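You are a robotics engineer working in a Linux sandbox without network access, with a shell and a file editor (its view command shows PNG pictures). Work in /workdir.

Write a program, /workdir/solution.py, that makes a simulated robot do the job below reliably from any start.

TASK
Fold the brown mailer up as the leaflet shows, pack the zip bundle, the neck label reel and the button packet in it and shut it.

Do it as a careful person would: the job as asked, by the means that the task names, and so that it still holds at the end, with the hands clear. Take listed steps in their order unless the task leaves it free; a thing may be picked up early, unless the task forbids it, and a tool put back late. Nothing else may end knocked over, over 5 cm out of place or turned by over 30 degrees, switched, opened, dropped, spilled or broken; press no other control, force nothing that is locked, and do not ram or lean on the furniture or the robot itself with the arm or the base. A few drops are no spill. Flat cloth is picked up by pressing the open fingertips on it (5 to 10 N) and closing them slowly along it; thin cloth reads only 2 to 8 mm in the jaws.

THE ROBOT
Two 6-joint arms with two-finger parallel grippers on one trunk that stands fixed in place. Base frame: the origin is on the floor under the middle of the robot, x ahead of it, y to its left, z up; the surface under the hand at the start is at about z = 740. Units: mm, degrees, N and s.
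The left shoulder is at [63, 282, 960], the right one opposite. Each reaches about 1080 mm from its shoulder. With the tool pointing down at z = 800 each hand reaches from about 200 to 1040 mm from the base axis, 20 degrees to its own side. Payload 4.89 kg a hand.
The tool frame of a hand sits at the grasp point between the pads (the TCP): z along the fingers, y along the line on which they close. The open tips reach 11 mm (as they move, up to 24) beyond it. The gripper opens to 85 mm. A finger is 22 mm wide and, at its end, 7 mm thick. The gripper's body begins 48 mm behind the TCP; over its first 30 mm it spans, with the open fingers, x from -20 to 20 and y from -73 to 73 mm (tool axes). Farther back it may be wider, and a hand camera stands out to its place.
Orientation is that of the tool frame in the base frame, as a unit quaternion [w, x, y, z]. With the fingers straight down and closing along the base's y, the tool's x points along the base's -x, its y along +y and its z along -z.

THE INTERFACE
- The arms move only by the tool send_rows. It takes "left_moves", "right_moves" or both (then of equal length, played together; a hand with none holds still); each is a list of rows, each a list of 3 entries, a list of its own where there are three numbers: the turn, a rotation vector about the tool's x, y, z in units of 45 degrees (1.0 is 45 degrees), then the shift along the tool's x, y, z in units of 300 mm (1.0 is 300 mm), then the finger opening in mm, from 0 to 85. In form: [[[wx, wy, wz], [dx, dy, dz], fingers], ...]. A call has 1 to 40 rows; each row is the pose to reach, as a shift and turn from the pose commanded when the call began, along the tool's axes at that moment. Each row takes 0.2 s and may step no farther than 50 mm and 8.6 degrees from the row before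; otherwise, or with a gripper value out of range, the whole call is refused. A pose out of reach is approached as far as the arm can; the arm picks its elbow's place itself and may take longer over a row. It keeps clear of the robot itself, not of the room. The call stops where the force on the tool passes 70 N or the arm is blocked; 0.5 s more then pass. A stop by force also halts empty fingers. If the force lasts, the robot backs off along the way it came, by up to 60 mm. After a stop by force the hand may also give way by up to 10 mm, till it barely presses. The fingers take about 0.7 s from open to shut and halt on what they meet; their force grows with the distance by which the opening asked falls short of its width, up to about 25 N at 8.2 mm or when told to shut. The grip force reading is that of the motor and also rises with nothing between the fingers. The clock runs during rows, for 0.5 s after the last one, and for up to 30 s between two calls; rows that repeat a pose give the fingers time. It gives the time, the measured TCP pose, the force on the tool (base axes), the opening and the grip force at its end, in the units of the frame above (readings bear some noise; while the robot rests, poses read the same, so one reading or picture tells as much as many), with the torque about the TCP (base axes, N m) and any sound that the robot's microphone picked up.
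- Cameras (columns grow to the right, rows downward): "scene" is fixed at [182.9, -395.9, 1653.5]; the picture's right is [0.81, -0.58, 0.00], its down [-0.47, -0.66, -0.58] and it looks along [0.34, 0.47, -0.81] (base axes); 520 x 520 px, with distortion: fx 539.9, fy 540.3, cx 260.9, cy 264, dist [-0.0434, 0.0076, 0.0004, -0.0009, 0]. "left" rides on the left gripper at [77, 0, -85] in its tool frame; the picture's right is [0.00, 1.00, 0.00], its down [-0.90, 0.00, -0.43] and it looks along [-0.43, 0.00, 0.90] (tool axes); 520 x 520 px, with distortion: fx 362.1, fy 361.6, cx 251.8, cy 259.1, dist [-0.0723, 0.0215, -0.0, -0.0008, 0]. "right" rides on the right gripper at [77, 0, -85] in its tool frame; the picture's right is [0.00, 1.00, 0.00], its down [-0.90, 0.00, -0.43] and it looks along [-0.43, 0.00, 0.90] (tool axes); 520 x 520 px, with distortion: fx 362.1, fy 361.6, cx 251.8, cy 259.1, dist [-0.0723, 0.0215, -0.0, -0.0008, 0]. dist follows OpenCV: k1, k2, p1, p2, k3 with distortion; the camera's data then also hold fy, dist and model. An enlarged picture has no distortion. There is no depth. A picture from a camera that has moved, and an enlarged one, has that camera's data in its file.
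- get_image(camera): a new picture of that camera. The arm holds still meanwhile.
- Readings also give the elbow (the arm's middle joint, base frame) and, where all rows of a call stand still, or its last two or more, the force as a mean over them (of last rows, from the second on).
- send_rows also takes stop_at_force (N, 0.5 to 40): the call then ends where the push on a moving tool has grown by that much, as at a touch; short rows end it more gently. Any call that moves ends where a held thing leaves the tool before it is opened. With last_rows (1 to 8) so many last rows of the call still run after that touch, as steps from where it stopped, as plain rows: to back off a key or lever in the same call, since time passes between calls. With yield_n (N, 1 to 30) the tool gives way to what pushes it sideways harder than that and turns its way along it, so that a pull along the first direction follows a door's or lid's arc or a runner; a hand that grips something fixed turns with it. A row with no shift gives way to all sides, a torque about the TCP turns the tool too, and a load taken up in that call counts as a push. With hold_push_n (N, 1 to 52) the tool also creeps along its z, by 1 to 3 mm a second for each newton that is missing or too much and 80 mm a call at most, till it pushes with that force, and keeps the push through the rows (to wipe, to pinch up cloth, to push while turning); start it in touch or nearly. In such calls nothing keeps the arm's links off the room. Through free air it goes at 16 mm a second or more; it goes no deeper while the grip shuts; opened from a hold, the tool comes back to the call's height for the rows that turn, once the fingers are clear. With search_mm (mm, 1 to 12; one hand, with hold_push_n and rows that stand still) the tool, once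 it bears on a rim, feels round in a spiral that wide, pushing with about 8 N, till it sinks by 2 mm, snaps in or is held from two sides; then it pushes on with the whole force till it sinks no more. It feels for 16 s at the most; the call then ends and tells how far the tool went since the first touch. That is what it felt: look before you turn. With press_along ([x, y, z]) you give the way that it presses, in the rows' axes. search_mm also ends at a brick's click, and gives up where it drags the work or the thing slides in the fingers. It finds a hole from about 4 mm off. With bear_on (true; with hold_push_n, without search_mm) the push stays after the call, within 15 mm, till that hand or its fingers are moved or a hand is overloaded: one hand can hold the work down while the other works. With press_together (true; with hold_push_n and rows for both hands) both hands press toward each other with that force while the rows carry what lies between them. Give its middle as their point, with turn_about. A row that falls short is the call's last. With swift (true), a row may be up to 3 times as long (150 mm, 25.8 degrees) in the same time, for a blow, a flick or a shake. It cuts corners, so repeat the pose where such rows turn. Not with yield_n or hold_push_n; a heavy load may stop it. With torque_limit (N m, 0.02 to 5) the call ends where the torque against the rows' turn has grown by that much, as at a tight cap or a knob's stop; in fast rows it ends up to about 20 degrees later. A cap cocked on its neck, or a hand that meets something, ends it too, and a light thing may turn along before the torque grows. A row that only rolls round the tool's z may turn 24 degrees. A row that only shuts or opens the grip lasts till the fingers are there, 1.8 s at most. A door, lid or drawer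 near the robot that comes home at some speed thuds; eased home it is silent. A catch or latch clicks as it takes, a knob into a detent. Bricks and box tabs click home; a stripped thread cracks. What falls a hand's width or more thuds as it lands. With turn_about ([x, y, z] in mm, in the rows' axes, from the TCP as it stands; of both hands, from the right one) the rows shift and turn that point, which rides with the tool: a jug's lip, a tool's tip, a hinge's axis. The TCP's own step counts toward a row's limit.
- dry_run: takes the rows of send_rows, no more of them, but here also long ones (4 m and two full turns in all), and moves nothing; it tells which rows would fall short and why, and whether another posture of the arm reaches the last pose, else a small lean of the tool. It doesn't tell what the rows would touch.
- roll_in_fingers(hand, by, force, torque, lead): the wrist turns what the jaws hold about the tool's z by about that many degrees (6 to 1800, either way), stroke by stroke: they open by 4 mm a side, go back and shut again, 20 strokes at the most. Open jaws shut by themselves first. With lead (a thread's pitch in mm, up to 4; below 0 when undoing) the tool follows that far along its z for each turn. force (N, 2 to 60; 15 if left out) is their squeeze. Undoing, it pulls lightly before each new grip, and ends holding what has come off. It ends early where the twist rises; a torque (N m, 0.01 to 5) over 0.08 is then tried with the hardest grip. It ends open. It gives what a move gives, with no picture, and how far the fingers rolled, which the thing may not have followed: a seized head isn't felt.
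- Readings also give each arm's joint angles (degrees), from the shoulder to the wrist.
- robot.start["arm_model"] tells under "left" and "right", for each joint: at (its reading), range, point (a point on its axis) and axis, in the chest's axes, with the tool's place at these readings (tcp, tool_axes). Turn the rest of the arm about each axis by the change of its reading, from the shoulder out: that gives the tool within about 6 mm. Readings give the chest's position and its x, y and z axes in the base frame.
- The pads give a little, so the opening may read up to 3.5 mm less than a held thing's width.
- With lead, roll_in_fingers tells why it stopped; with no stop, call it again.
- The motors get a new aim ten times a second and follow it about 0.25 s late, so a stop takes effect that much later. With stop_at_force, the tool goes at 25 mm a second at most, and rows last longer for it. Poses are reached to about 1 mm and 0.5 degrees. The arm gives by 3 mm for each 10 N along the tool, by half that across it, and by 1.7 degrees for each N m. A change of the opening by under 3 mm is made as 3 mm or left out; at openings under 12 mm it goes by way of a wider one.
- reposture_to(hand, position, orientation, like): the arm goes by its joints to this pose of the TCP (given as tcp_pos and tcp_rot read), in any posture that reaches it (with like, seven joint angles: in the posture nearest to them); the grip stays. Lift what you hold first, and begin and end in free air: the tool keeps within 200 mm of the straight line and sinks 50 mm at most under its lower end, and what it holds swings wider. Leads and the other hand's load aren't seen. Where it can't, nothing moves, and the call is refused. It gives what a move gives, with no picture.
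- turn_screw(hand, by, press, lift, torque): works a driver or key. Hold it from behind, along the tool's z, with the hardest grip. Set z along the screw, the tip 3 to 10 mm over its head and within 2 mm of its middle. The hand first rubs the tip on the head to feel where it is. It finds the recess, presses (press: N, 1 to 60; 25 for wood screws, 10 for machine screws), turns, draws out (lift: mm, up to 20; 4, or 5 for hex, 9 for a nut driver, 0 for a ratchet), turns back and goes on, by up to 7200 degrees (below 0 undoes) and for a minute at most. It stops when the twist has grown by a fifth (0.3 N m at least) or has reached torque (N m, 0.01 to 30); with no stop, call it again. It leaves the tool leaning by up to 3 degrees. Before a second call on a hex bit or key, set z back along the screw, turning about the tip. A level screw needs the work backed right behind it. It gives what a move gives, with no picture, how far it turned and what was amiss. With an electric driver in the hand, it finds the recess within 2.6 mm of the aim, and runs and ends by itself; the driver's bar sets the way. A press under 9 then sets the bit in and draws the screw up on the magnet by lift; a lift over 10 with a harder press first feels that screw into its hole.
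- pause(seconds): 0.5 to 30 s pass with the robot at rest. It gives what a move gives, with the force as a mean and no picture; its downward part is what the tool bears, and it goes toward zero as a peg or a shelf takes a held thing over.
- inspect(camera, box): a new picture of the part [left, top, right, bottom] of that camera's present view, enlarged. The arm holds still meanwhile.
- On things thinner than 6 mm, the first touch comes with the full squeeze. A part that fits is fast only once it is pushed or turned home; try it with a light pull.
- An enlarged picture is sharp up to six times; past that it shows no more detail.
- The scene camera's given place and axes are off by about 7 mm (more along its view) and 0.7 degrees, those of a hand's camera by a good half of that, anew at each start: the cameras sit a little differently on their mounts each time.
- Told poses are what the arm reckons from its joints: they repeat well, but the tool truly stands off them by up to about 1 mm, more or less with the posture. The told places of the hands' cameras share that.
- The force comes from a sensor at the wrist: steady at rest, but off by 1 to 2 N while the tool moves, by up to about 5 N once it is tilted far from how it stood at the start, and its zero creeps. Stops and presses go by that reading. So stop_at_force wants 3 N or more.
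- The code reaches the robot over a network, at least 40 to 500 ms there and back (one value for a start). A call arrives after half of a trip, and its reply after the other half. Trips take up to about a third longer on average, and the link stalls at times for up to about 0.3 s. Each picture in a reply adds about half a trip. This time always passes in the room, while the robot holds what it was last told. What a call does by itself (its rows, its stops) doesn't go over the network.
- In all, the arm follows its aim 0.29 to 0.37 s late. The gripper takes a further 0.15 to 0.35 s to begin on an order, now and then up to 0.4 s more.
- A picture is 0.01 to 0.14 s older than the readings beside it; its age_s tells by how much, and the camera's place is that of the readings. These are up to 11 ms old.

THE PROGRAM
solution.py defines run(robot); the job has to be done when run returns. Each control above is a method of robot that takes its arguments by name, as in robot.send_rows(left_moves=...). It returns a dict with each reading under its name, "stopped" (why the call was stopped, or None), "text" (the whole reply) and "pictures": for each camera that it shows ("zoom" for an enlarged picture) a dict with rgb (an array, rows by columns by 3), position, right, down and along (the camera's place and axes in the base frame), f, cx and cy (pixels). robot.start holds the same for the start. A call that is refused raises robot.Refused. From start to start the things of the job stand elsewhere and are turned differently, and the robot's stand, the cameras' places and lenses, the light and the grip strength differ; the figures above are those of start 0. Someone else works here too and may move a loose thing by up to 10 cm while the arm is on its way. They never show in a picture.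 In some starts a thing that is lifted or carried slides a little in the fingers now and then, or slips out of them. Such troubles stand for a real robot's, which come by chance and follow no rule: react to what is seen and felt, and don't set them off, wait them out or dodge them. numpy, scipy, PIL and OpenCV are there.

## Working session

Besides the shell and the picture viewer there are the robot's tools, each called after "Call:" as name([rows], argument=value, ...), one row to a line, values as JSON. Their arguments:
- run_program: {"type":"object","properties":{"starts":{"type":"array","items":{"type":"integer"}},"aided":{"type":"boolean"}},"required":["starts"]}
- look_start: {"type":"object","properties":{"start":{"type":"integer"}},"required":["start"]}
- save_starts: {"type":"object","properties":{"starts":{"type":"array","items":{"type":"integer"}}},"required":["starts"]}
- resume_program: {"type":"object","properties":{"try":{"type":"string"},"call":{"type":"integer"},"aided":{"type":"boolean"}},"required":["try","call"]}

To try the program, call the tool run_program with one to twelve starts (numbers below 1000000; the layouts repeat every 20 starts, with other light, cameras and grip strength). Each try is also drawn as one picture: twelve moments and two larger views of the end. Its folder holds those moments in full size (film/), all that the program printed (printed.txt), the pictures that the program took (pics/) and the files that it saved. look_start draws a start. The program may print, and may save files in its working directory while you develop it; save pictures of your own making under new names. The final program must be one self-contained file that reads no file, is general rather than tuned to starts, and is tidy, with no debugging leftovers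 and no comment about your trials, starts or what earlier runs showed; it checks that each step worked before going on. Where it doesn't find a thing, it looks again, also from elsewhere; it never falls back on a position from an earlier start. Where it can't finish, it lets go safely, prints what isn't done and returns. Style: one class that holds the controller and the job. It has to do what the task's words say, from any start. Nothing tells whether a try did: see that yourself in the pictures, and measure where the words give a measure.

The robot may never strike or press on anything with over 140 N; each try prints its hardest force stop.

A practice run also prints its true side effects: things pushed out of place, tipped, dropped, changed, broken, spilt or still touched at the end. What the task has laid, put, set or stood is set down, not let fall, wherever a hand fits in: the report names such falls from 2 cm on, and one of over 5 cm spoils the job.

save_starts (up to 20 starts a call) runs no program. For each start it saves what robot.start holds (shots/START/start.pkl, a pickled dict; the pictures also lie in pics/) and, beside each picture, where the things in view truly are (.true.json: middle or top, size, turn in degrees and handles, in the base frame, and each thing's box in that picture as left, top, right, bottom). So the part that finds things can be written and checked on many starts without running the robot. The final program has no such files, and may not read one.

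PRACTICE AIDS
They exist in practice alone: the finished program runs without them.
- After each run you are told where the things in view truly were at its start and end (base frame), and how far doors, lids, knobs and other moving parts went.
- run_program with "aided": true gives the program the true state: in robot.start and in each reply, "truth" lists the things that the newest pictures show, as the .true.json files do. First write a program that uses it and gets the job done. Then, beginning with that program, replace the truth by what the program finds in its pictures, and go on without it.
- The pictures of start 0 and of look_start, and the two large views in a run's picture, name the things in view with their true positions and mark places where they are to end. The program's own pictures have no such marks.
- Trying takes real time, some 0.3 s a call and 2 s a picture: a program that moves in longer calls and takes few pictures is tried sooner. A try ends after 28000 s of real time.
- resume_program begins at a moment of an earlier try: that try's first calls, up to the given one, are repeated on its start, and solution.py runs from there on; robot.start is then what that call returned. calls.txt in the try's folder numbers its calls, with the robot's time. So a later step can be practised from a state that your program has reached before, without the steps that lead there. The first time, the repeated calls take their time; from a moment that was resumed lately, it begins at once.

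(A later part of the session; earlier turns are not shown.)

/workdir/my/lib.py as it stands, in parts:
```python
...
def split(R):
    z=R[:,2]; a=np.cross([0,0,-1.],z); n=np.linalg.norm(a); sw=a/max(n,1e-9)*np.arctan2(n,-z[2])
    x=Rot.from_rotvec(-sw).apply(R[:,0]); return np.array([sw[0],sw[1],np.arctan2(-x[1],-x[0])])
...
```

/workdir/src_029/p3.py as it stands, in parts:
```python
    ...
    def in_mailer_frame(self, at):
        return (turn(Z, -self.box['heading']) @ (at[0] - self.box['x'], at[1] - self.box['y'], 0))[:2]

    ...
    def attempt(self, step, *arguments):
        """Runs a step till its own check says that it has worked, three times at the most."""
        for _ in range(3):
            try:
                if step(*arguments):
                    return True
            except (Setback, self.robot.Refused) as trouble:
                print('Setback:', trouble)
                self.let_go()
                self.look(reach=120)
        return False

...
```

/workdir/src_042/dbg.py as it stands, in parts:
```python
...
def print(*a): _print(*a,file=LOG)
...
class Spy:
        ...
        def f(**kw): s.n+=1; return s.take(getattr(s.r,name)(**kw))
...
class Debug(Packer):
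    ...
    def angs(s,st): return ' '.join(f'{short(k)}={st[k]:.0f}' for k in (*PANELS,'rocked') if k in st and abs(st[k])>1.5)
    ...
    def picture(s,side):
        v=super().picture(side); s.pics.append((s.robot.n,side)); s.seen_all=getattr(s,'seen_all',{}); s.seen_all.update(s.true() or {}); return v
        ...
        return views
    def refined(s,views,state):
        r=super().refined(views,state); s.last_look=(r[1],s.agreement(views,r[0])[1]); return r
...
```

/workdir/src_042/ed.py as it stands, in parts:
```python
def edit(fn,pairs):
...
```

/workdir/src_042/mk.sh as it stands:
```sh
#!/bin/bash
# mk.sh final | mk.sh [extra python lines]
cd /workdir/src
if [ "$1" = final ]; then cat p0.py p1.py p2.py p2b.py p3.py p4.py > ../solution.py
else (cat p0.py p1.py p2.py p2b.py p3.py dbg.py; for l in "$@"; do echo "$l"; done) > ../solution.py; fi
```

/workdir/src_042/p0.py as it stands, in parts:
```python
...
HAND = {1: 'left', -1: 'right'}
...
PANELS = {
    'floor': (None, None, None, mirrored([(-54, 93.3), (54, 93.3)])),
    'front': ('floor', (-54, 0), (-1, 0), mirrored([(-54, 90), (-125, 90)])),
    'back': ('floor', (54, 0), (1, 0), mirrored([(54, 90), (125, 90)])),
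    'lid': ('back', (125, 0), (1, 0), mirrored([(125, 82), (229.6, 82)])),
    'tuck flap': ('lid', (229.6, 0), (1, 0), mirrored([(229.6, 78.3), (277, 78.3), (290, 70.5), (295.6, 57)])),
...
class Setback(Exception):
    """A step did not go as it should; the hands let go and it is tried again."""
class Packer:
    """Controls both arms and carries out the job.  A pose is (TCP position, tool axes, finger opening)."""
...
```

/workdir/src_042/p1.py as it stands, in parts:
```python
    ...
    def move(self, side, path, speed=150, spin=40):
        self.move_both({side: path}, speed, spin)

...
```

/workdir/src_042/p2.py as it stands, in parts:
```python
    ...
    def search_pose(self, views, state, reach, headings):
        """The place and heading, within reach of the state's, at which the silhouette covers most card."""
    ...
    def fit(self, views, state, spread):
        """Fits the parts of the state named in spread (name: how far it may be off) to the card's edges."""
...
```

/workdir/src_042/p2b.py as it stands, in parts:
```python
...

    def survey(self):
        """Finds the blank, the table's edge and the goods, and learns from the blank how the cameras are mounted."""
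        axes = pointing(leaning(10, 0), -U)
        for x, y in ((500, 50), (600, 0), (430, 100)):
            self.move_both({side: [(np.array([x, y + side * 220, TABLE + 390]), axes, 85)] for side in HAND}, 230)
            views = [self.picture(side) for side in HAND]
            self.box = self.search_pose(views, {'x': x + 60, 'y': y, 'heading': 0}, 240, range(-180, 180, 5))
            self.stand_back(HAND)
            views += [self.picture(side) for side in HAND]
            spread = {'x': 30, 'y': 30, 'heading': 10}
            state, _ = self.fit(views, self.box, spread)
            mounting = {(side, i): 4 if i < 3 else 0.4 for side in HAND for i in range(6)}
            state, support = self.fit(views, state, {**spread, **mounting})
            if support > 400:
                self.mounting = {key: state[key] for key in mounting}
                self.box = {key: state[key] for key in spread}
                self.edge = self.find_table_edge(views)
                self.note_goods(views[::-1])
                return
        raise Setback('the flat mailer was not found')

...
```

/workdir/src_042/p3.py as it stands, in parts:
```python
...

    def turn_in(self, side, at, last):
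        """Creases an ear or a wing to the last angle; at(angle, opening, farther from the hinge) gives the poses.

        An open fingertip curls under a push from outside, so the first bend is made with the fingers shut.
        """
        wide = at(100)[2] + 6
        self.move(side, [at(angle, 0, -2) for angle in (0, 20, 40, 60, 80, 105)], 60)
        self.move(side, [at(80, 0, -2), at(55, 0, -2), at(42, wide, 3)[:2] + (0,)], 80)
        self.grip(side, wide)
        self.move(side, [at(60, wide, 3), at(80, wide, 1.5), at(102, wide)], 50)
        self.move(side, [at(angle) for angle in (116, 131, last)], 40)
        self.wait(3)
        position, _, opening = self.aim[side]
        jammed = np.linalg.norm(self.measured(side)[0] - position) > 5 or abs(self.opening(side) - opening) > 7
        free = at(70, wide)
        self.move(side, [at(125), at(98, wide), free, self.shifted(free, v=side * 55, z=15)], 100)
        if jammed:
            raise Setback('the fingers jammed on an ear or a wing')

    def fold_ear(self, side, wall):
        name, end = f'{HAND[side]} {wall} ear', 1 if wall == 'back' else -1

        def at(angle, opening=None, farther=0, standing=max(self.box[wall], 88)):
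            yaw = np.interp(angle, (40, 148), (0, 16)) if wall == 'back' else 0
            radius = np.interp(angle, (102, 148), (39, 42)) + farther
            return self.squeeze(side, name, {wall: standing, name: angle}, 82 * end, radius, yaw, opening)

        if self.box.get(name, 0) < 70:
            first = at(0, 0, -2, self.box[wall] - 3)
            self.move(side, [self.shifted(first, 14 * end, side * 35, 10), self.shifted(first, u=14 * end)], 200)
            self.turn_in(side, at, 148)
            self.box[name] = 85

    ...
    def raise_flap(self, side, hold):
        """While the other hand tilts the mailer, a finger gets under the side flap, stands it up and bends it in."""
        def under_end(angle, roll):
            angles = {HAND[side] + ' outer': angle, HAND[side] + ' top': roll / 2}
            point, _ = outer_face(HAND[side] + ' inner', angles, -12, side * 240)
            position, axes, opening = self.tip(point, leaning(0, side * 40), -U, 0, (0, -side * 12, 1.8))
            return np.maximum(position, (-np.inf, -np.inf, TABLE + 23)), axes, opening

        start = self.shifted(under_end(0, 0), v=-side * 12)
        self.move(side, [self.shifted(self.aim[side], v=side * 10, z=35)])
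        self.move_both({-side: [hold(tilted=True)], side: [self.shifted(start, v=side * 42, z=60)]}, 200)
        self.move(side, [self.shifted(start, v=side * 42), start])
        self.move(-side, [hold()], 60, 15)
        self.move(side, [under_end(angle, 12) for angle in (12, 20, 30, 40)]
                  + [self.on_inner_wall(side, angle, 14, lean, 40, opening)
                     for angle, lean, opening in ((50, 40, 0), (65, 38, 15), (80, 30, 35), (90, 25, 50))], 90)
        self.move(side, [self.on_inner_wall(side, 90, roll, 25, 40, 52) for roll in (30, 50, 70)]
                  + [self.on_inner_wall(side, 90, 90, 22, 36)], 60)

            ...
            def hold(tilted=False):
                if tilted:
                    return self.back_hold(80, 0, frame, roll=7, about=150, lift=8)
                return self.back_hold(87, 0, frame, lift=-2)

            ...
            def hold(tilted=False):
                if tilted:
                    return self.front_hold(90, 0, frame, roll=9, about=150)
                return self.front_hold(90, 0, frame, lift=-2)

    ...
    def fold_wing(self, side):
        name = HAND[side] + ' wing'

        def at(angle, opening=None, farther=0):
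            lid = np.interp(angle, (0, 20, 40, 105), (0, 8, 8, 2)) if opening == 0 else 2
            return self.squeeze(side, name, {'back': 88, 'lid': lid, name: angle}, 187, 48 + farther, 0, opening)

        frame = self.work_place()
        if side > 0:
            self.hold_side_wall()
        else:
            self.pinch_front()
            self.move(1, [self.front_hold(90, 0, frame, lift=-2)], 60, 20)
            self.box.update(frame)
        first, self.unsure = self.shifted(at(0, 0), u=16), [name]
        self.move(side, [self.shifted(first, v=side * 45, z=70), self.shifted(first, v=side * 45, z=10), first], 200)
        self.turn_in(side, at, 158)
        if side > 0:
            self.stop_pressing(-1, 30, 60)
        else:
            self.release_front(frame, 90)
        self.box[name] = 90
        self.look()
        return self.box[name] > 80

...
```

```bash
cd /workdir/src; cat ed.py; python3 - <<'EOF'
from ed import edit
edit('p2b.py',[('''    def survey(self):
''','''    def has_slid(self, angles):
        """Looks from where the hands are whether the mailer has slid in the holding hand; if so, notes its place."""
        views = [self.picture(side) for side in HAND]
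        place = {'x': 10, 'y': 10, 'heading': 4}
        spread = {**place, **{name: 6 for name in PANELS if name != 'floor' and 'inner' not in name}}
        guess = {**self.box, **angles}
        state, support = max((self.fit(views, start, spread) for start in (guess, self.search_pose(views, guess, 20, [0]))),
                             key=lambda found: found[1])
        slid = support > 100 and np.linalg.norm(self.in_mailer_frame((state['x'], state['y']))) > 5
        if slid:
            self.box.update({key: state[key] for key in place})
        return slid

    def survey(self):
''')])
edit('p3.py',[('''    def turn_in(self, side, at, last):''','''    def turn_in(self, side, name, at, last):'''),
('''        self.move(side, [at(angle, 0, -2) for angle in (0, 20, 40, 60, 80, 105)], 60)
        self.move(side, [at(80, 0, -2), at(55, 0, -2), at(42, wide, 3)[:2] + (0,)], 80)
''','''        for _ in range(3):
            self.move(side, [at(angle, 0, -2) for angle in (0, 20, 40, 60, 80, 105)], 60)
            self.move(side, [at(80, 0, -2), at(55, 0, -2), at(42, wide, 3)[:2] + (0,)], 80)
            if not self.has_slid({name: 52}):
                break
        else:
            raise Setback('the mailer keeps sliding')
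'''),
('self.turn_in(side, at, 148)','self.turn_in(side, name, at, 148)'),
('self.turn_in(side, at, 158)','self.turn_in(side, name, at, 158)'),
('''        self.move(-side, [hold()], 60, 15)
        self.move(side, [under_end(angle, 12)''','''        self.move(-side, [hold()], 60, 15)
        self.has_slid({HAND[side] + ' outer': 4, HAND[side] + ' top': 2})
        self.move(side, [under_end(angle, 12)'''),
])
edit('dbg.py',[('''    def refined(s,views,state):''','''    def fit(s,views,state,spread):
        r=super().fit(views,state,spread); s.fits=getattr(s,'fits',[])+[r]; return r
    def has_slid(s,angles):
        before=dict(s.box); s.seen_all={}; k=len(s.pics); s.fits=[]
        r=super().has_slid(angles); t=dict(s.seen_all)
        s.glances=getattr(s,'glances',[])+[dict(stage=s.stage,before=before,angles=angles,true=t,pics=s.pics[k:],r=r)]
        pickle.dump(dict(glances=s.glances,tint=s.table_tint,mounting=s.mounting),open('glances.pkl','wb'))
        K=('x','y','heading')
        print(f'GLANCE #{s.robot.n} {s.stage}',list(angles)[0],r,*[f"{np.array([f[k]-before[k] for k in K])}({n})" for f,n in s.fits],*([] if not t else ['TRUE',np.array([t[k]-before[k] for k in K]),s.angs(t)]))
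        return r
    def refined(s,views,state):''')])
EOF
ls ../runs/042_start103 ../runs/042_start103/pics | head -60; head -5 ../runs/042_start103/calls.txt | cut -c1-200; grep -n get_image ../runs/042_start103/calls.txt | head -30 | cut -c1-100; cat t3.py; cat off.py
```

```text
def edit(fn,pairs):
    s=open('/workdir/src/'+fn).read()
    for a,b in pairs:
        if isinstance(a,tuple):
            i=s.index(a[0]); j=s.index(a[1],i); s=s[:i]+b+s[j:]
        else:
            assert s.count(a)==1,(a,s.count(a))
            s=s.replace(a,b)
    open('/workdir/src/'+fn,'w').write(s)
../runs/042_start103:
calls.txt
film
film.png
pics
printed.txt
solution.py

../runs/042_start103/pics:
000_left.json
000_left.png
000_right.json
000_right.png
000_scene.json
000_scene.png
002_left.json
002_left.png
003_right.json
003_right.png
006_left.json
006_left.png
007_right.json
007_right.png
010_left.json
010_left.png
023_right.json
023_right.png
036_left.json
036_left.png
037_right.json
037_right.png
047_left.json
047_left.png
048_right.json
048_right.png
065_left.json
065_left.png
066_right.json
066_right.png
086_left.json
086_left.png
087_right.json
087_right.png
100_left.json
100_left.png
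101_right.json
101_right.png
107_left.json
107_left.png
162_left.json
162_left.png
163_right.json
163_right.png
169_left.json
169_left.png
199_left.json
199_left.png
200_right.json
200_right.png
205_left.json
1 1.6 s send_rows
2 1.9 s get_image
3 2.2 s get_image
4 6.3 s send_rows
5 6.5 s get_image
2:2 1.9 s get_image
3:3 2.2 s get_image
5:5 6.5 s get_image
6:6 6.9 s get_image
8:8 12.4 s get_image
18:18 31.6 s get_image
28:28 49.4 s get_image
29:29 49.8 s get_image
37:37 64.9 s get_image
38:38 65.3 s get_image
50:50 111.6 s get_image
51:51 112.0 s get_image
66:66 158.8 s get_image
67:67 159.2 s get_image
77:77 202.4 s get_image
78:78 202.8 s get_image
83:83 217.3 s get_image
131:131 323.9 s get_image
132:132 324.2 s get_image
137:137 338.0 s get_image
164:164 393.8 s get_image
165:165 394.2 s get_image
170:170 407.9 s get_image
198:198 463.9 s get_image
199:199 464.3 s get_image
204:204 478.7 s get_image
232:232 534.8 s get_image
233:233 535.2 s get_image
238:238 549.0 s get_image
266:266 606.8 s get_image
# replays the logged looks offline: t3.py RUNDIR... [-s stage] [-i]
import sys,pickle,time; from off import *
args=sys.argv[1:]; stage=args[args.index('-s')+1] if '-s' in args else ''; dirs=[a for a in args if a[0].isdigit()]
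def short(k): return ''.join(w[0] for w in k.split()[:-1])+{'wing':'W','outer':'O','top':'T','inner':'I','lid':'Lid','flap':'F'}.get(k.split()[-1],k.split()[-1][0])
ims=[]
for d in dirs:
    d='/workdir/runs/'+d.replace('_','_start'); D=pickle.load(open(d+'/looks.pkl','rb')); files=[f for f in sorted(glob.glob(d+'/pics/*_left.png')+glob.glob(d+'/pics/*_right.png')) if '/000_' not in f]
    calls=[int(l.split()[0]) for l in open(d+'/calls.txt') if 'get_image' in l]; FN=dict(zip(calls[::-1],files[::-1]))
    for L in D['looks']:
        if not L['stage'].startswith(stage): continue
        P=new(); P.table_tint=D['tint']; P.mounting=D['mounting']; P.edge=D['edge']; P.box=dict(L['before']); P.stand_back=lambda s:None
        F={}
        for n,h in L['pics']: F.setdefault(h,FN[n])
        V_={}
        def pic(h):
            P.robot.f=F[h]; v=Packer.picture(P,h); v.f=F[h]; V_[h]=v; return v
        P.picture=pic; t=L['true']; t0=time.time(); err=''
        P.unsure=L['unsure']+(['rocked'] if L['unsure']==['back'] else []); P.low_view=lambda:(F.update({1:FN[L['pics'][2][0]]}),pic(1))[1]
        if L['stage']=='close_side 1' and len(P.unsure)==2: P.unsure.append('back')
        if L['stage']=='lift_back' and 'rocked' not in P.box: P.box.update(back=0,rocked=30)
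        def ref(v,st):
            r=Packer.refined(P,v,st); P.last_look=(r[1],P.agreement(v,r[0])[1]); return r
        P.refined=ref
        try: P.look(L['sides'],L['reach'],L.get('low',False))
        except Setback as e: err='FAILED'
        print(d[-6:],L['pics'][0][0],L['stage'][:14],len(L['sides']),'(%d %.2f)'%P.last_look[:2],err,np.array([P.box[k]-t.get(k,np.nan) for k in ('x','y','heading')]).round(1),' '.join(f'{short(k)}{P.box[k]-t[k]:+.0f}' for k in PANELS if k in t and k in P.box and abs(P.box[k]-t[k])>2.5),*[f'{short(k)}={P.box[k]:.0f}' for k in L['unsure']+['rocked'] if k in P.box])
        ims+=[overlay(P,v,P.box)[60:420,80:440] for v in V_.values()]
if '-i' in args: grid(ims,4)
# offline helpers
import json,cv2,numpy as np,glob,os
src=''.join(open('/workdir/src/'+f).read() for f in ('p0.py','p1.py','p2.py','p2b.py','p3.py'))
G={}; exec(src,G); globals().update({k:v for k,v in G.items() if not k.startswith('__')})
np.set_printoptions(suppress=True,precision=2,linewidth=200)
class Stub:
    def get_image(s,camera):
        c=json.load(open(s.f[:-4]+'.json')); c['rgb']=cv2.imread(s.f)[:,:,::-1]; return {'pictures':{camera:c}}
def new():
    P=Packer.__new__(Packer); P.robot=Stub(); P.table_tint={}; P.mounting={}; return P
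def view(P,f):
    P.robot.f=f; v=P.picture(1 if 'left' in os.path.basename(f) else -1); v.f=f; return v
def rgb(v):
    c=json.load(open(v.f[:-4]+'.json')); im=cv2.undistort(cv2.imread(v.f),v.lens,np.array(c['dist'],float)); return np.clip(im*(225/np.percentile(im,98)),0,255).astype(np.uint8)
def overlay(P,v,st,k=1):
    im=cv2.resize(rgb(v),None,fx=k,fy=k,interpolation=cv2.INTER_CUBIC); cam=P.camera(v,st)
    for n,(R,t) in placed_panels(st).items():
        px=P.project(cam,np.array([(a,b,1.4) for a,b in PANELS[n][3]])@R.T+t)
        cv2.polylines(im,[np.int32(np.clip((px+.5)*k-.5,-3000,3000)*8)],True,(255,60,0),1,cv2.LINE_AA,3)
    return im
def grid(ims,cols,k=1,fn='/workdir/my/m.png'):
    ims=list(ims)
    while len(ims)%cols: ims.append(np.zeros_like(ims[0]))
    im=np.vstack([np.hstack(ims[i:i+cols]) for i in range(0,len(ims),cols)])
    cv2.imwrite(fn,cv2.resize(im,None,fx=k,fy=k,interpolation=cv2.INTER_AREA))
```

```bash
cd /workdir/src; cat inj2.py; grep -n "131, 142" p3.py; grep -n "130, 119" p3.py; grep -h "LOOK.*raise_front" ../runs/039_start*/log.txt | cut -c1-150; grep -h "raise_front:" ../runs/039_start82/log.txt | cut -c1-200
```

```text
import os
START=int(os.getcwd().split('start')[-1]) if 'start' in os.getcwd() else -1
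def inject_slips(todo):
    # todo: set of stage names in which the first tilt / swing loses its pinch
    todo=set(todo); mb=Packer.move_both
    def move_both(s,paths,*a):
        import sys
        f=sys._getframe(1)
        while f.f_code.co_name in ('move','move_both'): f=f.f_back
        name=f.f_code.co_name
        hit=s.stage in todo and s.pinching and ((name in ('lift_back','raise_flap') and len(paths)==2) or (name=='bend_flap' and len(s.pinching)==2))
        mb(s,paths,*a)
        if hit:
            todo.discard(s.stage); side=-1 if name=='bend_flap' else list(s.pinching)[0]; print('INJECT slip',s.stage,side)
            p,ax,_=s.aim[side]; out=p-(90 if s.stage=='close_side 1' else 34 if name!='bend_flap' else 45)*ax[:,2]
            s.send({side:[(p,ax,14)]*5}); s.send(s.rows_along({side:[(out,ax,14)]},80,40)); s.send({side:[(out,ax,0)]})
    Packer.move_both=move_both
203:        angles = (0, 5, 10, 15, 20, 30, 40, 50, 60, 70, 80, 90, 100, 110, 120, 131, 142)
207:        self.move(-1, [push(angle) for angle in (130, 119, 108, 97, 86, 75)] + [self.shifted(back, u=-15)], 100)
LOOK #63 raise_front [499.1  -4.7   3.2] Lid=-2 tF=2 lT=2 rO=-3 rT=4 (469 0.99) ERR [0.1 0.3 0.2] rO-3 rT+4
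LOOK #76 raise_front [500.1  -4.7   3.3] f=83 Lid=-2 lT=2 rO=-3 rT=4 (490 0.99) ERR [0.1 0.3 0.3] rO-3 rT+4
LOOK #38 raise_front [552.3   7.4  -0. ] f=2 Lid=-2 lfe=-2 lW=2 lO=-2 lT=2 rO=-2 rT=2 (487 0.98) ERR [ 0.3  0.4 -0. ] 
LOOK #51 raise_front [553.    7.3   0.1] f=83 Lid=-2 rO=-2 rT=2 (495 0.99) ERR [-0.   0.3  0.1] 
LOOK #38 raise_front [497.8  -1.1   2.7] lT=2 rbe=-2 (484 0.99) ERR [-0.2 -0.1 -0.3] 
LOOK #51 raise_front [498.2  -1.    2.7] f=83 Lid=-2 rT=2 (498 0.99) ERR [-0.8  0.  -0.3] 
LOOK #38 raise_front [503.4  12.1  -7.1] f=2 lO=-2 lT=2 rT=2 (474 0.98) ERR [ 0.4  0.1 -0.1] 
LOOK #47 raise_front [497.1   1.4  -1.5] lO=-3 lT=4 rT=2 (467 0.98) ERR [ 0.1 -0.6 -0.5] lO-3 lT+3
LOOK #60 raise_front [497.8   1.3  -1.5] f=83 lO=-3 lT=3 rT=2 (481 0.99) ERR [ 0.8 -0.7 -0.5] lT+3
  #39 raise_front:822 |r p[-173. -101.  175.] e[-0.5 -0.7  0.1] F[ 0. -0. -0.] o0.0 c[-0.3 -0.4] z2 h0 
  #43 raise_front:825 |r p[-148.  -40.    6.] e[-1.  -0.4  0.3] F[ 0.  0. -0.] o0.0 c[-0.3 -0.4] z1 h0 
  #44 raise_front:827 |r p[-26. -40.  61.] e[-1.8 -0.5  3. ] F[-4. -4.  5.] o0.0 c[ 0.7 -0.4] z1 h0 f=138 lfe=-5 rfe=-5
  #46 raise_front:830 |r p[-108.  -40.   70.] e[-0.3 -0.1  0.1] F[ 1. -1.  0.] o0.0 c[ 0.7 -0.4] z1 h0 f=82
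  #47 raise_front:831 |r p[-109. -191.  189.] e[-0.8 -0.5 -0.5] F[ 1. -0.  0.] o0.0 c[ 0.7 -0.4] z1 h0 f=82
```

```bash
cd /workdir/src; python3 - <<'EOF'
from ed import edit
edit('p3.py',[('120, 131, 142)','120, 129, 138, 146)'),('for angle in (130, 119, 108, 97, 86, 75)]','for angle in (134, 122, 110, 98, 86, 75)]')])
EOF
cat > inj3.py <<'EOF'
import os,sys
START=int(os.getcwd().split('start')[-1]) if 'start' in os.getcwd() else -1
def inject_offsets(plan):
    # plan: {panel name or 'tilt left'/'tilt right': offset in v}; the estimate is spoilt, as a slide would spoil it
    ti=Packer.turn_in; hs=Debug.has_slid
    def has_slid(s,angles):
        d=plan.pop(list(angles)[0],0)
        if d: s.box['y']+=d; print('INJECT offset',list(angles)[0],d)
        return hs(s,angles)
    Debug.has_slid=has_slid
names=[f'{h} {p}' for h in ('left','right') for p in ('back ear','front ear','outer','wing')]
if START==121: inject_offsets({n:9 for n in names})
if START==122: inject_offsets({n:-9 for n in names})
EOF
./mk.sh "$(cat inj3.py)"; cat mock.py | head -30; timeout 500 python3 mock.py 3 350 | tail -15
```

```text
# kinematic check of solution.py; the world is taken to be as the program believes
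import sys,os,json; sys.path.insert(0,'/workdir/my'); os.makedirs('/tmp/mk',exist_ok=True); os.chdir('/tmp/mk')
import model,numpy as np
from types import SimpleNamespace as NS
start=int(sys.argv[1]); EDGE=float(sys.argv[2]); CLEAR=len(sys.argv)>3
class M(model.Mock):
    def attach(s,P,G):
        s.Pk=P; s.G=G; T={t['name']:t for t in s.truth}; s.truth=None; P.robot.T={}; s.hits={}
        def survey():
            axes=G['pointing'](G['leaning'](10,0),-G['U'])
            P.move_both({side:[(np.array([500,50+side*220,1130.]),axes,85)] for side in (1,-1)},230)
            m=T['brown mailer']; P.box=dict(x=m['centre'][0],y=m['centre'][1],heading=m['yaw']+90); P.edge=EDGE; P.stand_back((1,-1))
            P.goods={k:NS(at=np.array(T[k]['centre'][:2],float),yaw=T[k]['yaw']) for k in G['GOODS']}
        def look(sides=(1,-1),reach=40,low=False):
            P.stand_back(sides); low and P.low_view(); P.box.setdefault('rocked',0); P.box={**{k:0 for k in G['PANELS'] if 'inner' not in k},**P.box}
            if P.stage.startswith('pack') and not P.carried: k=P.stage[5:]; P.goods[k].at=np.array([P.box['x'],P.box['y']])
            return []
        P.survey=survey; P.look=look; P.picture=lambda s:None; P.note_goods=lambda v:set(G['GOODS'])
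        P.opening=lambda side:(P.carried.span if P.carried and P.carried.side==side else max(3,s.g[G['HAND'][side]]))
        touch=P.touch
        def t2(side,pose,force,speed=12):
            f=sys._getframe(1).f_code.co_name; d={'press_down':11,'bring_to_edge':10,'latch_wall':12,'shut':10}.get(f,0)
            touch(side,(pose[0]+[0,0,d],*pose[1:]),force,speed); P.clicked=True; return d
        P.touch=t2
    def note(s,kind,val,txt):
        f=sys._getframe(1)
        while f and f.f_code.co_name in ('note','send_rows','f','send','move','move_both','grip','touch','t2','stand_back','look','press_down','pinch'): f=f.f_back
        where=f'{f.f_code.co_name}:{f.f_lineno}'
        if kind=='chest':
            val=min(max(P[0]-160,P[2]-797)-r for a,b,r in model.capsules(txt,s.q[txt])[2:] for P in np.linspace(a,b,5))
  File "<string>", line 1248, in attempt
  File "<string>", line 1357, in once
  File "<string>", line 1093, in close_side
  File "<string>", line 989, in fold_ear
  File "<string>", line 963, in turn_in
  File "<string>", line 1341, in has_slid
  File "<string>", line 585, in has_slid
  File "<string>", line 399, in search_pose
  File "<string>", line 370, in ground_map
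  File "<string>", line 359, in camera
AttributeError: 'NoneType' object has no attribute 'side'

CRASH
raise_front           gap      27.4 call 34 lknu--grip raise_front:840
time 209 calls 70
```

```bash
cd /workdir/src; sed -i 's/P.survey=survey; P.look=look;/P.survey=survey; P.has_slid=lambda a:False; P.look=look;/' mock.py; timeout 500 python3 mock.py 3 350 | tail -12 | cut -c1-160
```

```text
The mailer is packed and shut.
raise_front           gap      27.4 call 34 lknu--grip raise_front:840
close_side 1          sing      0.3 call 85 right raise_flap:1015
close_side -1         gap      26.0 call 143 lplug-grip close_side:1099
time 638 calls 276
```

Call:
run_program(starts=[103,121,122,124], aided=true)

```text
start 103: the program ran to its end; ended at 773 s after 359 calls; force stops 1, the hardest at 83 N; side effects: none; picture: runs/046_start103/film.png
truly, at the start (base frame, mm): brown mailer middle [581.0, 27.0, 741.0], turned -97.0 degrees; zip bundle middle [717.0, 321.0, 748.0], turned -153.0 degrees; brown mailer inside top [585.0, 27.0, 743.0], turned -97.0 degrees; neck label reel middle [536.0, -265.0, 748.0], turned -2.0 degrees; button packet middle [698.0, -345.0, 748.0], turned 25.0 degrees; brown mailer left wall top middle [602.0, 194.0, 741.0], turned to 0.0 degrees (shut 90.0, open 0.0); brown mailer left inner wall middle [607.0, 232.0, 741.0], turned to 0.0 degrees (shut 90.0, open 0.0); brown mailer left outer wall middle [597.0, 155.0, 741.0], turned to -0.0 degrees (shut 90.0, open 0.0); brown mailer left front ear middle [508.0, 152.0, 741.0], turned to -0.0 degrees (shut 90.0, open 0.0); brown mailer left back ear middle [683.0, 129.0, 741.0], turned to 0.0 degrees (shut 90.0, open 0.0); brown mailer front wall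 middle [492.0, 39.0, 741.0], turned to 0.0 degrees (shut 90.0, open 0.0); brown mailer back wall middle [670.0, 16.0, 741.0], turned to -0.0 degrees (shut 90.0, open 0.0); brown mailer left lid wing middle [770.0, 112.0, 741.0], turned to 0.0 degrees (shut 90.0, open 0.0); brown mailer right inner wall middle [554.0, -177.0, 741.0], turned to 0.0 degrees (shut 90.0, open 0.0); brown mailer right wall top middle [559.0, -139.0, 741.0], turned to 0.0 degrees (shut 90.0, open 0.0); brown mailer lid middle [757.0, 4.0, 741.0], turned to -0.0 degrees (shut 90.0, open 0.0)
truly, at the end (base frame, mm): brown mailer right wall top middle [556.0, -90.0, 812.0], turned to 91.5 degrees (shut 90.0, open 0.0); brown mailer left wall top middle [556.0, 90.0, 812.0], turned to 93.6 degrees (shut 90.0, open 0.0); brown mailer left lid wing middle [557.0, 82.0, 784.0], turned to 90.7 degrees (shut 90.0, open 0.0); brown mailer right lid wing middle [558.0, -82.0, 784.0], turned to 89.8 degrees (shut 90.0, open 0.0); brown mailer lid middle [556.0, 0.0, 810.0], turned to 91.4 degrees (shut 90.0, open 0.0); brown mailer left outer wall middle [556.0, 94.0, 777.0], turned to 89.6 degrees (shut 90.0, open 0.0); brown mailer right outer wall middle [556.0, -93.0, 777.0], turned to 89.6 degrees (shut 90.0, open 0.0); brown mailer right inner wall middle [556.0, -86.0, 777.0], turned to 87.9 degrees (shut 90.0, open 0.0); brown mailer left inner wall middle [556.0, 86.0, 777.0], turned to 85.8 degrees (shut 90.0, open 0.0); brown mailer back wall middle [609.0, 0.0, 777.0], turned to 91.1 degrees (shut 90.0, open 0.0); brown mailer front wall middle [501.0, 0.0, 777.0], turned to 89.3 degrees (shut 90.0, open 0.0); brown mailer tuck flap middle [504.0, 0.0, 776.0], turned to 88.2 degrees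 (shut 90.0, open 0.0)
truly, parts that move: brown mailer left wall top turns from 90 (shut) to 0 (open) degrees: 0 at the start, -0.2 to 94.9 on the way, 93.6 at the end; brown mailer left inner wall turns from 90 (shut) to 0 (open) degrees: 0 at the start, 0 to 109.4 on the way, 85.8 at the end; brown mailer left outer wall turns from 90 (shut) to 0 (open) degrees: -0 at the start, -0.3 to 90.5 on the way, 89.6 at the end; brown mailer left front ear turns from 90 (shut) to 0 (open) degrees: -0 at the start, -16.4 to 150.9 on the way, 89.5 at the end; brown mailer left back ear turns from 90 (shut) to 0 (open) degrees: 0 at the start, -4.5 to 146.3 on the way, 89.5 at the end; brown mailer front wall turns from 90 (shut) to 0 (open) degrees: 0 at the start, 0 to 142.4 on the way, 89.3 at the end; brown mailer back wall turns from 90 (shut) to 0 (open) degrees: -0 at the start, -0 to 91.1 on the way, 91.1 at the end; brown mailer left lid wing turns from 90 (shut) to 0 (open) degrees: 0 at the start, 0 to 157.6 on the way, 90.7 at the end

start 121: the program ran to its end; ended at 731 s after 378 calls; force stops 1, the hardest at 81 N; side effects: none; picture: runs/046_start121/film.png
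truly, at the start (base frame, mm): brown mailer middle [522.0, 35.0, 741.0], turned -99.0 degrees; zip bundle middle [428.0, 400.0, 748.0], turned 126.0 degrees; brown mailer inside top [526.0, 34.0, 743.0], turned -99.0 degrees; neck label reel middle [400.0, -248.0, 748.0], turned -98.0 degrees; button packet middle [542.0, -274.0, 748.0], turned 82.0 degrees; brown mailer right lid wing middle [681.0, -99.0, 741.0], turned to 0.0 degrees (shut 90.0, open 0.0); brown mailer left inner wall middle [553.0, 238.0, 741.0], turned to 0.0 degrees (shut 90.0, open 0.0); brown mailer right back ear middle [592.0, -91.0, 741.0], turned to 0.0 degrees (shut 90.0, open 0.0); brown mailer left wall top middle [547.0, 201.0, 741.0], turned to 0.0 degrees (shut 90.0, open 0.0); brown mailer left outer wall middle [542.0, 162.0, 741.0], turned to -0.0 degrees (shut 90.0, open 0.0); brown mailer right inner wall middle [491.0, -169.0, 741.0], turned to 0.0 degrees (shut 90.0, open 0.0); brown mailer left back ear middle [626.0, 134.0, 741.0], turned to 0.0 degrees (shut 90.0, open 0.0); brown mailer right wall top middle [497.0, -131.0, 741.0], turned to 0.0 degrees (shut 90.0, open 0.0); brown mailer tuck flap middle [781.0, -5.0, 741.0], turned to -0.0 degrees (shut 90.0, open 0.0); brown mailer right outer wall middle [503.0, -93.0, 741.0], turned to -0.0 degrees (shut 90.0, open 0.0); brown mailer lid middle [698.0, 8.0, 741.0], turned to -0.0 degrees (shut 90.0, open 0.0)
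truly, at the end (base frame, mm): brown mailer left wall top middle [494.0, 92.0, 812.0], turned to 91.7 degrees (shut 90.0, open 0.0); brown mailer right wall top middle [494.0, -88.0, 812.0], turned to 93.1 degrees (shut 90.0, open 0.0); brown mailer left lid wing middle [496.0, 84.0, 784.0], turned to 90.2 degrees (shut 90.0, open 0.0); brown mailer right lid wing middle [496.0, -80.0, 784.0], turned to 91.1 degrees (shut 90.0, open 0.0); brown mailer lid middle [495.0, 2.0, 810.0], turned to 91.4 degrees (shut 90.0, open 0.0); brown mailer left outer wall middle [494.0, 95.0, 777.0], turned to 89.6 degrees (shut 90.0, open 0.0); brown mailer right outer wall middle [494.0, -92.0, 777.0], turned to 89.6 degrees (shut 90.0, open 0.0); brown mailer left inner wall middle [494.0, 88.0, 777.0], turned to 87.7 degrees (shut 90.0, open 0.0); brown mailer right inner wall middle [494.0, -85.0, 777.0], turned to 86.3 degrees (shut 90.0, open 0.0); brown mailer back wall middle [548.0, 2.0, 777.0], turned to 91.1 degrees (shut 90.0, open 0.0); brown mailer front wall middle [440.0, 2.0, 777.0], turned to 89.3 degrees (shut 90.0, open 0.0); brown mailer tuck flap middle [443.0, 2.0, 776.0], turned to 88.2 degrees (shut 90.0, open 0.0)
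truly, parts that move: brown mailer right lid wing turns from 90 (shut) to 0 (open) degrees: 0 at the start, 0 to 158.6 on the way, 91.1 at the end; brown mailer left inner wall turns from 90 (shut) to 0 (open) degrees: 0 at the start, 0 to 109.5 on the way, 87.7 at the end; brown mailer right back ear turns from 90 (shut) to 0 (open) degrees: 0 at the start, -1 to 152.2 on the way, 89.5 at the end; brown mailer left wall top turns from 90 (shut) to 0 (open) degrees: 0 at the start, 0 to 92.1 on the way, 91.7 at the end; brown mailer left outer wall turns from 90 (shut) to 0 (open) degrees: -0 at the start, -0.4 to 90.4 on the way, 89.6 at the end; brown mailer right inner wall turns from 90 (shut) to 0 (open) degrees: 0 at the start, 0 to 99 on the way, 86.3 at the end; brown mailer left back ear turns from 90 (shut) to 0 (open) degrees: 0 at the start, -4.4 to 138.1 on the way, 89.5 at the end; brown mailer right wall top turns from 90 (shut) to 0 (open) degrees: 0 at the start, 0 to 98.6 on the way, 93.1 at the end

start 122: the program ran to its end; ended at 814 s after 381 calls; force stops 0; side effects: none; picture: runs/046_start122/film.png
truly, at the start (base frame, mm): brown mailer middle [615.0, 96.0, 741.0], turned -94.0 degrees; zip bundle middle [563.0, 473.0, 748.0], turned -61.0 degrees; brown mailer inside top [619.0, 96.0, 743.0], turned -94.0 degrees; neck label reel middle [551.0, -208.0, 748.0], turned -70.0 degrees; button packet middle [657.0, -311.0, 748.0], turned -179.0 degrees; brown mailer left inner wall middle [629.0, 302.0, 741.0], turned to 0.0 degrees (shut 90.0, open 0.0); brown mailer left wall top middle [626.0, 264.0, 741.0], turned to 0.0 degrees (shut 90.0, open 0.0); brown mailer left back ear middle [710.0, 204.0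, 741.0], turned to 0.0 degrees (shut 90.0, open 0.0); brown mailer left outer wall middle [623.0, 225.0, 741.0], turned to -0.0 degrees (shut 90.0, open 0.0); brown mailer left lid wing middle [799.0, 193.0, 741.0], turned to 0.0 degrees (shut 90.0, open 0.0); brown mailer right inner wall middle [602.0, -109.0, 741.0], turned to 0.0 degrees (shut 90.0, open 0.0); brown mailer left front ear middle [535.0, 216.0, 741.0], turned to -0.0 degrees (shut 90.0, open 0.0); brown mailer right wall top middle [604.0, -71.0, 741.0], turned to 0.0 degrees (shut 90.0, open 0.0); brown mailer back wall middle [705.0, 90.0, 741.0], turned to -0.0 degrees (shut 90.0, open 0.0); brown mailer right outer wall middle [607.0, -32.0, 741.0], turned to -0.0 degrees (shut 90.0, open 0.0); brown mailer lid middle [792.0, 85.0, 741.0], turned to -0.0 degrees (shut 90.0, open 0.0)
truly, at the end (base frame, mm): brown mailer middle [554.0, 0.0, 741.0], turned -90.0 degrees; zip bundle middle [563.0, 473.0, 748.0], turned -61.0 degrees; brown mailer inside top [558.0, 0.0, 743.0], turned -90.0 degrees; neck label reel middle [533.0, -388.0, 748.0], turned -29.0 degrees; button packet middle [632.0, -390.0, 748.0], turned -90.0 degrees; brown mailer tuck flap middle [610.0, 0.0, 949.0], turned to -0.5 degrees (shut 90.0, open 0.0); brown mailer right lid wing middle [609.0, -109.0, 864.0], turned to 0.0 degrees (shut 90.0, open 0.0); brown mailer left lid wing middle [609.0, 108.0, 864.0], turned to 1.1 degrees (shut 90.0, open 0.0); brown mailer lid middle [609.0, 0.0, 865.0], turned to 0.3 degrees (shut 90.0, open 0.0); brown mailer left wall top middle [554.0, 90.0, 812.0], turned to 92.9 degrees (shut 90.0, open 0.0); brown mailer left outer wall middle [554.0, 93.0, 777.0], turned to 89.6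 degrees (shut 90.0, open 0.0); brown mailer left inner wall middle [554.0, 86.0, 777.0], turned to 86.5 degrees (shut 90.0, open 0.0); brown mailer left back ear middle [584.0, 90.0, 776.0], turned to 89.5 degrees (shut 90.0, open 0.0); brown mailer right back ear middle [584.0, -88.0, 776.0], turned to 96.2 degrees (shut 90.0, open 0.0); brown mailer left front ear middle [524.0, 90.0, 775.0], turned to 89.5 degrees (shut 90.0, open 0.0); brown mailer right front ear middle [524.0, -87.0, 775.0], turned to 96.2 degrees (shut 90.0, open 0.0)
truly, parts that move: brown mailer left inner wall turns from 90 (shut) to 0 (open) degrees: 0 at the start, 0 to 109.6 on the way, 86.5 at the end; brown mailer left wall top turns from 90 (shut) to 0 (open) degrees: 0 at the start, -0.3 to 96.2 on the way, 92.9 at the end; brown mailer left back ear turns from 90 (shut) to 0 (open) degrees: 0 at the start, -4.5 to 144.4 on the way, 89.5 at the end; brown mailer left outer wall turns from 90 (shut) to 0 (open) degrees: -0 at the start, -4.8 to 90.4 on the way, 89.6 at the end; brown mailer left lid wing turns from 90 (shut) to 0 (open) degrees: 0 at the start, 0 to 1.3 on the way, 1.1 at the end; brown mailer right inner wall turns from 90 (shut) to 0 (open) degrees: 0 at the start, 0 to 83.9 on the way, 70.6 at the end; brown mailer left front ear turns from 90 (shut) to 0 (open) degrees: -0 at the start, -19.1 to 150.8 on the way, 89.5 at the end; brown mailer right wall top turns from 90 (shut) to 0 (open) degrees: 0 at the start, 0 to 155.5 on the way, 111.5 at the end

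start 124: the program ran to its end; ended at 682 s after 348 calls; force stops 0; side effects: none; picture: runs/046_start124/film.png
truly, at the start (base frame, mm): brown mailer middle [472.0, 31.0, 741.0], turned -112.0 degrees; zip bundle middle [428.0, 469.0, 748.0], turned 140.0 degrees; brown mailer inside top [476.0, 30.0, 743.0], turned -112.0 degrees; neck label reel middle [634.0, -311.0, 748.0], turned -9.0 degrees; mailer leaflet middle [879.0, 131.0, 873.0], turned -85.0 degrees; brown mailer right lid wing middle [596.0, -135.0, 741.0], turned to 0.0 degrees (shut 90.0, open 0.0); brown mailer left inner wall middle [549.0, 223.0, 741.0], turned to 0.0 degrees (shut 90.0, open 0.0); brown mailer left wall top middle [534.0, 187.0, 741.0], turned to 0.0 degrees (shut 90.0, open 0.0); brown mailer left back ear middle [596.0, 104.0, 741.0], turned to 0.0 degrees (shut 90.0, open 0.0); brown mailer tuck flap middle [715.0, -66.0, 741.0], turned to -0.0 degrees (shut 90.0, open 0.0); brown mailer left lid wing middle [677.0, 66.0, 741.0], turned to 0.0 degrees (shut 90.0, open 0.0); brown mailer left outer wall middle [520.0, 151.0, 741.0], turned to -0.0 degrees (shut 90.0, open 0.0); brown mailer right back ear middle [511.0, -107.0, 741.0], turned to 0.0 degrees (shut 90.0, open 0.0); brown mailer lid middle [637.0, -35.0, 741.0], turned to -0.0 degrees (shut 90.0, open 0.0); brown mailer left front ear middle [433.0, 170.0, 741.0], turned to -0.0 degrees (shut 90.0, open 0.0); brown mailer right inner wall middle [395.0, -160.0, 741.0], turned to 0.0 degrees (shut 90.0, open 0.0)
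truly, at the end (base frame, mm): brown mailer left wall top middle [444.0, 90.0, 812.0], turned to 92.9 degrees (shut 90.0, open 0.0); brown mailer right wall top middle [445.0, -90.0, 812.0], turned to 93.2 degrees (shut 90.0, open 0.0); brown mailer left lid wing middle [446.0, 82.0, 784.0], turned to 89.3 degrees (shut 90.0, open 0.0); brown mailer right lid wing middle [447.0, -82.0, 784.0], turned to 90.1 degrees (shut 90.0, open 0.0); brown mailer lid middle [445.0, 0.0, 810.0], turned to 91.4 degrees (shut 90.0, open 0.0); brown mailer left outer wall middle [444.0, 93.0, 777.0], turned to 89.6 degrees (shut 90.0, open 0.0); brown mailer right outer wall middle [445.0, -94.0, 777.0], turned to 89.6 degrees (shut 90.0, open 0.0); brown mailer left inner wall middle [444.0, 86.0, 777.0], turned to 86.5 degrees (shut 90.0, open 0.0); brown mailer right inner wall middle [445.0, -87.0, 777.0], turned to 86.3 degrees (shut 90.0, open 0.0); brown mailer back wall middle [498.0, 0.0, 777.0], turned to 91.1 degrees (shut 90.0, open 0.0); brown mailer front wall middle [390.0, 0.0, 777.0], turned to 89.3 degrees (shut 90.0, open 0.0); brown mailer tuck flap middle [393.0, 0.0, 776.0], turned to 88.2 degrees (shut 90.0, open 0.0)
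truly, parts that move: brown mailer right lid wing turns from 90 (shut) to 0 (open) degrees: 0 at the start, 0 to 157.4 on the way, 90.1 at the end; brown mailer left inner wall turns from 90 (shut) to 0 (open) degrees: 0 at the start, 0 to 109.6 on the way, 86.5 at the end; brown mailer left wall top turns from 90 (shut) to 0 (open) degrees: 0 at the start, -0.7 to 94.3 on the way, 92.9 at the end; brown mailer left back ear turns from 90 (shut) to 0 (open) degrees: 0 at the start, -4.4 to 144.7 on the way, 89.5 at the end; brown mailer tuck flap turns from 90 (shut) to 0 (open) degrees: -0 at the start, -0.3 to 116.9 on the way, 88.2 at the end; brown mailer left lid wing turns from 90 (shut) to 0 (open) degrees: 0 at the start, 0 to 155.7 on the way, 89.3 at the end; brown mailer left outer wall turns from 90 (shut) to 0 (open) degrees: -0 at the start, -0.4 to 90.5 on the way, 89.6 at the end; brown mailer right back ear turns from 90 (shut) to 0 (open) degrees: 0 at the start, -1 to 148.5 on the way, 89.5 at the end
```

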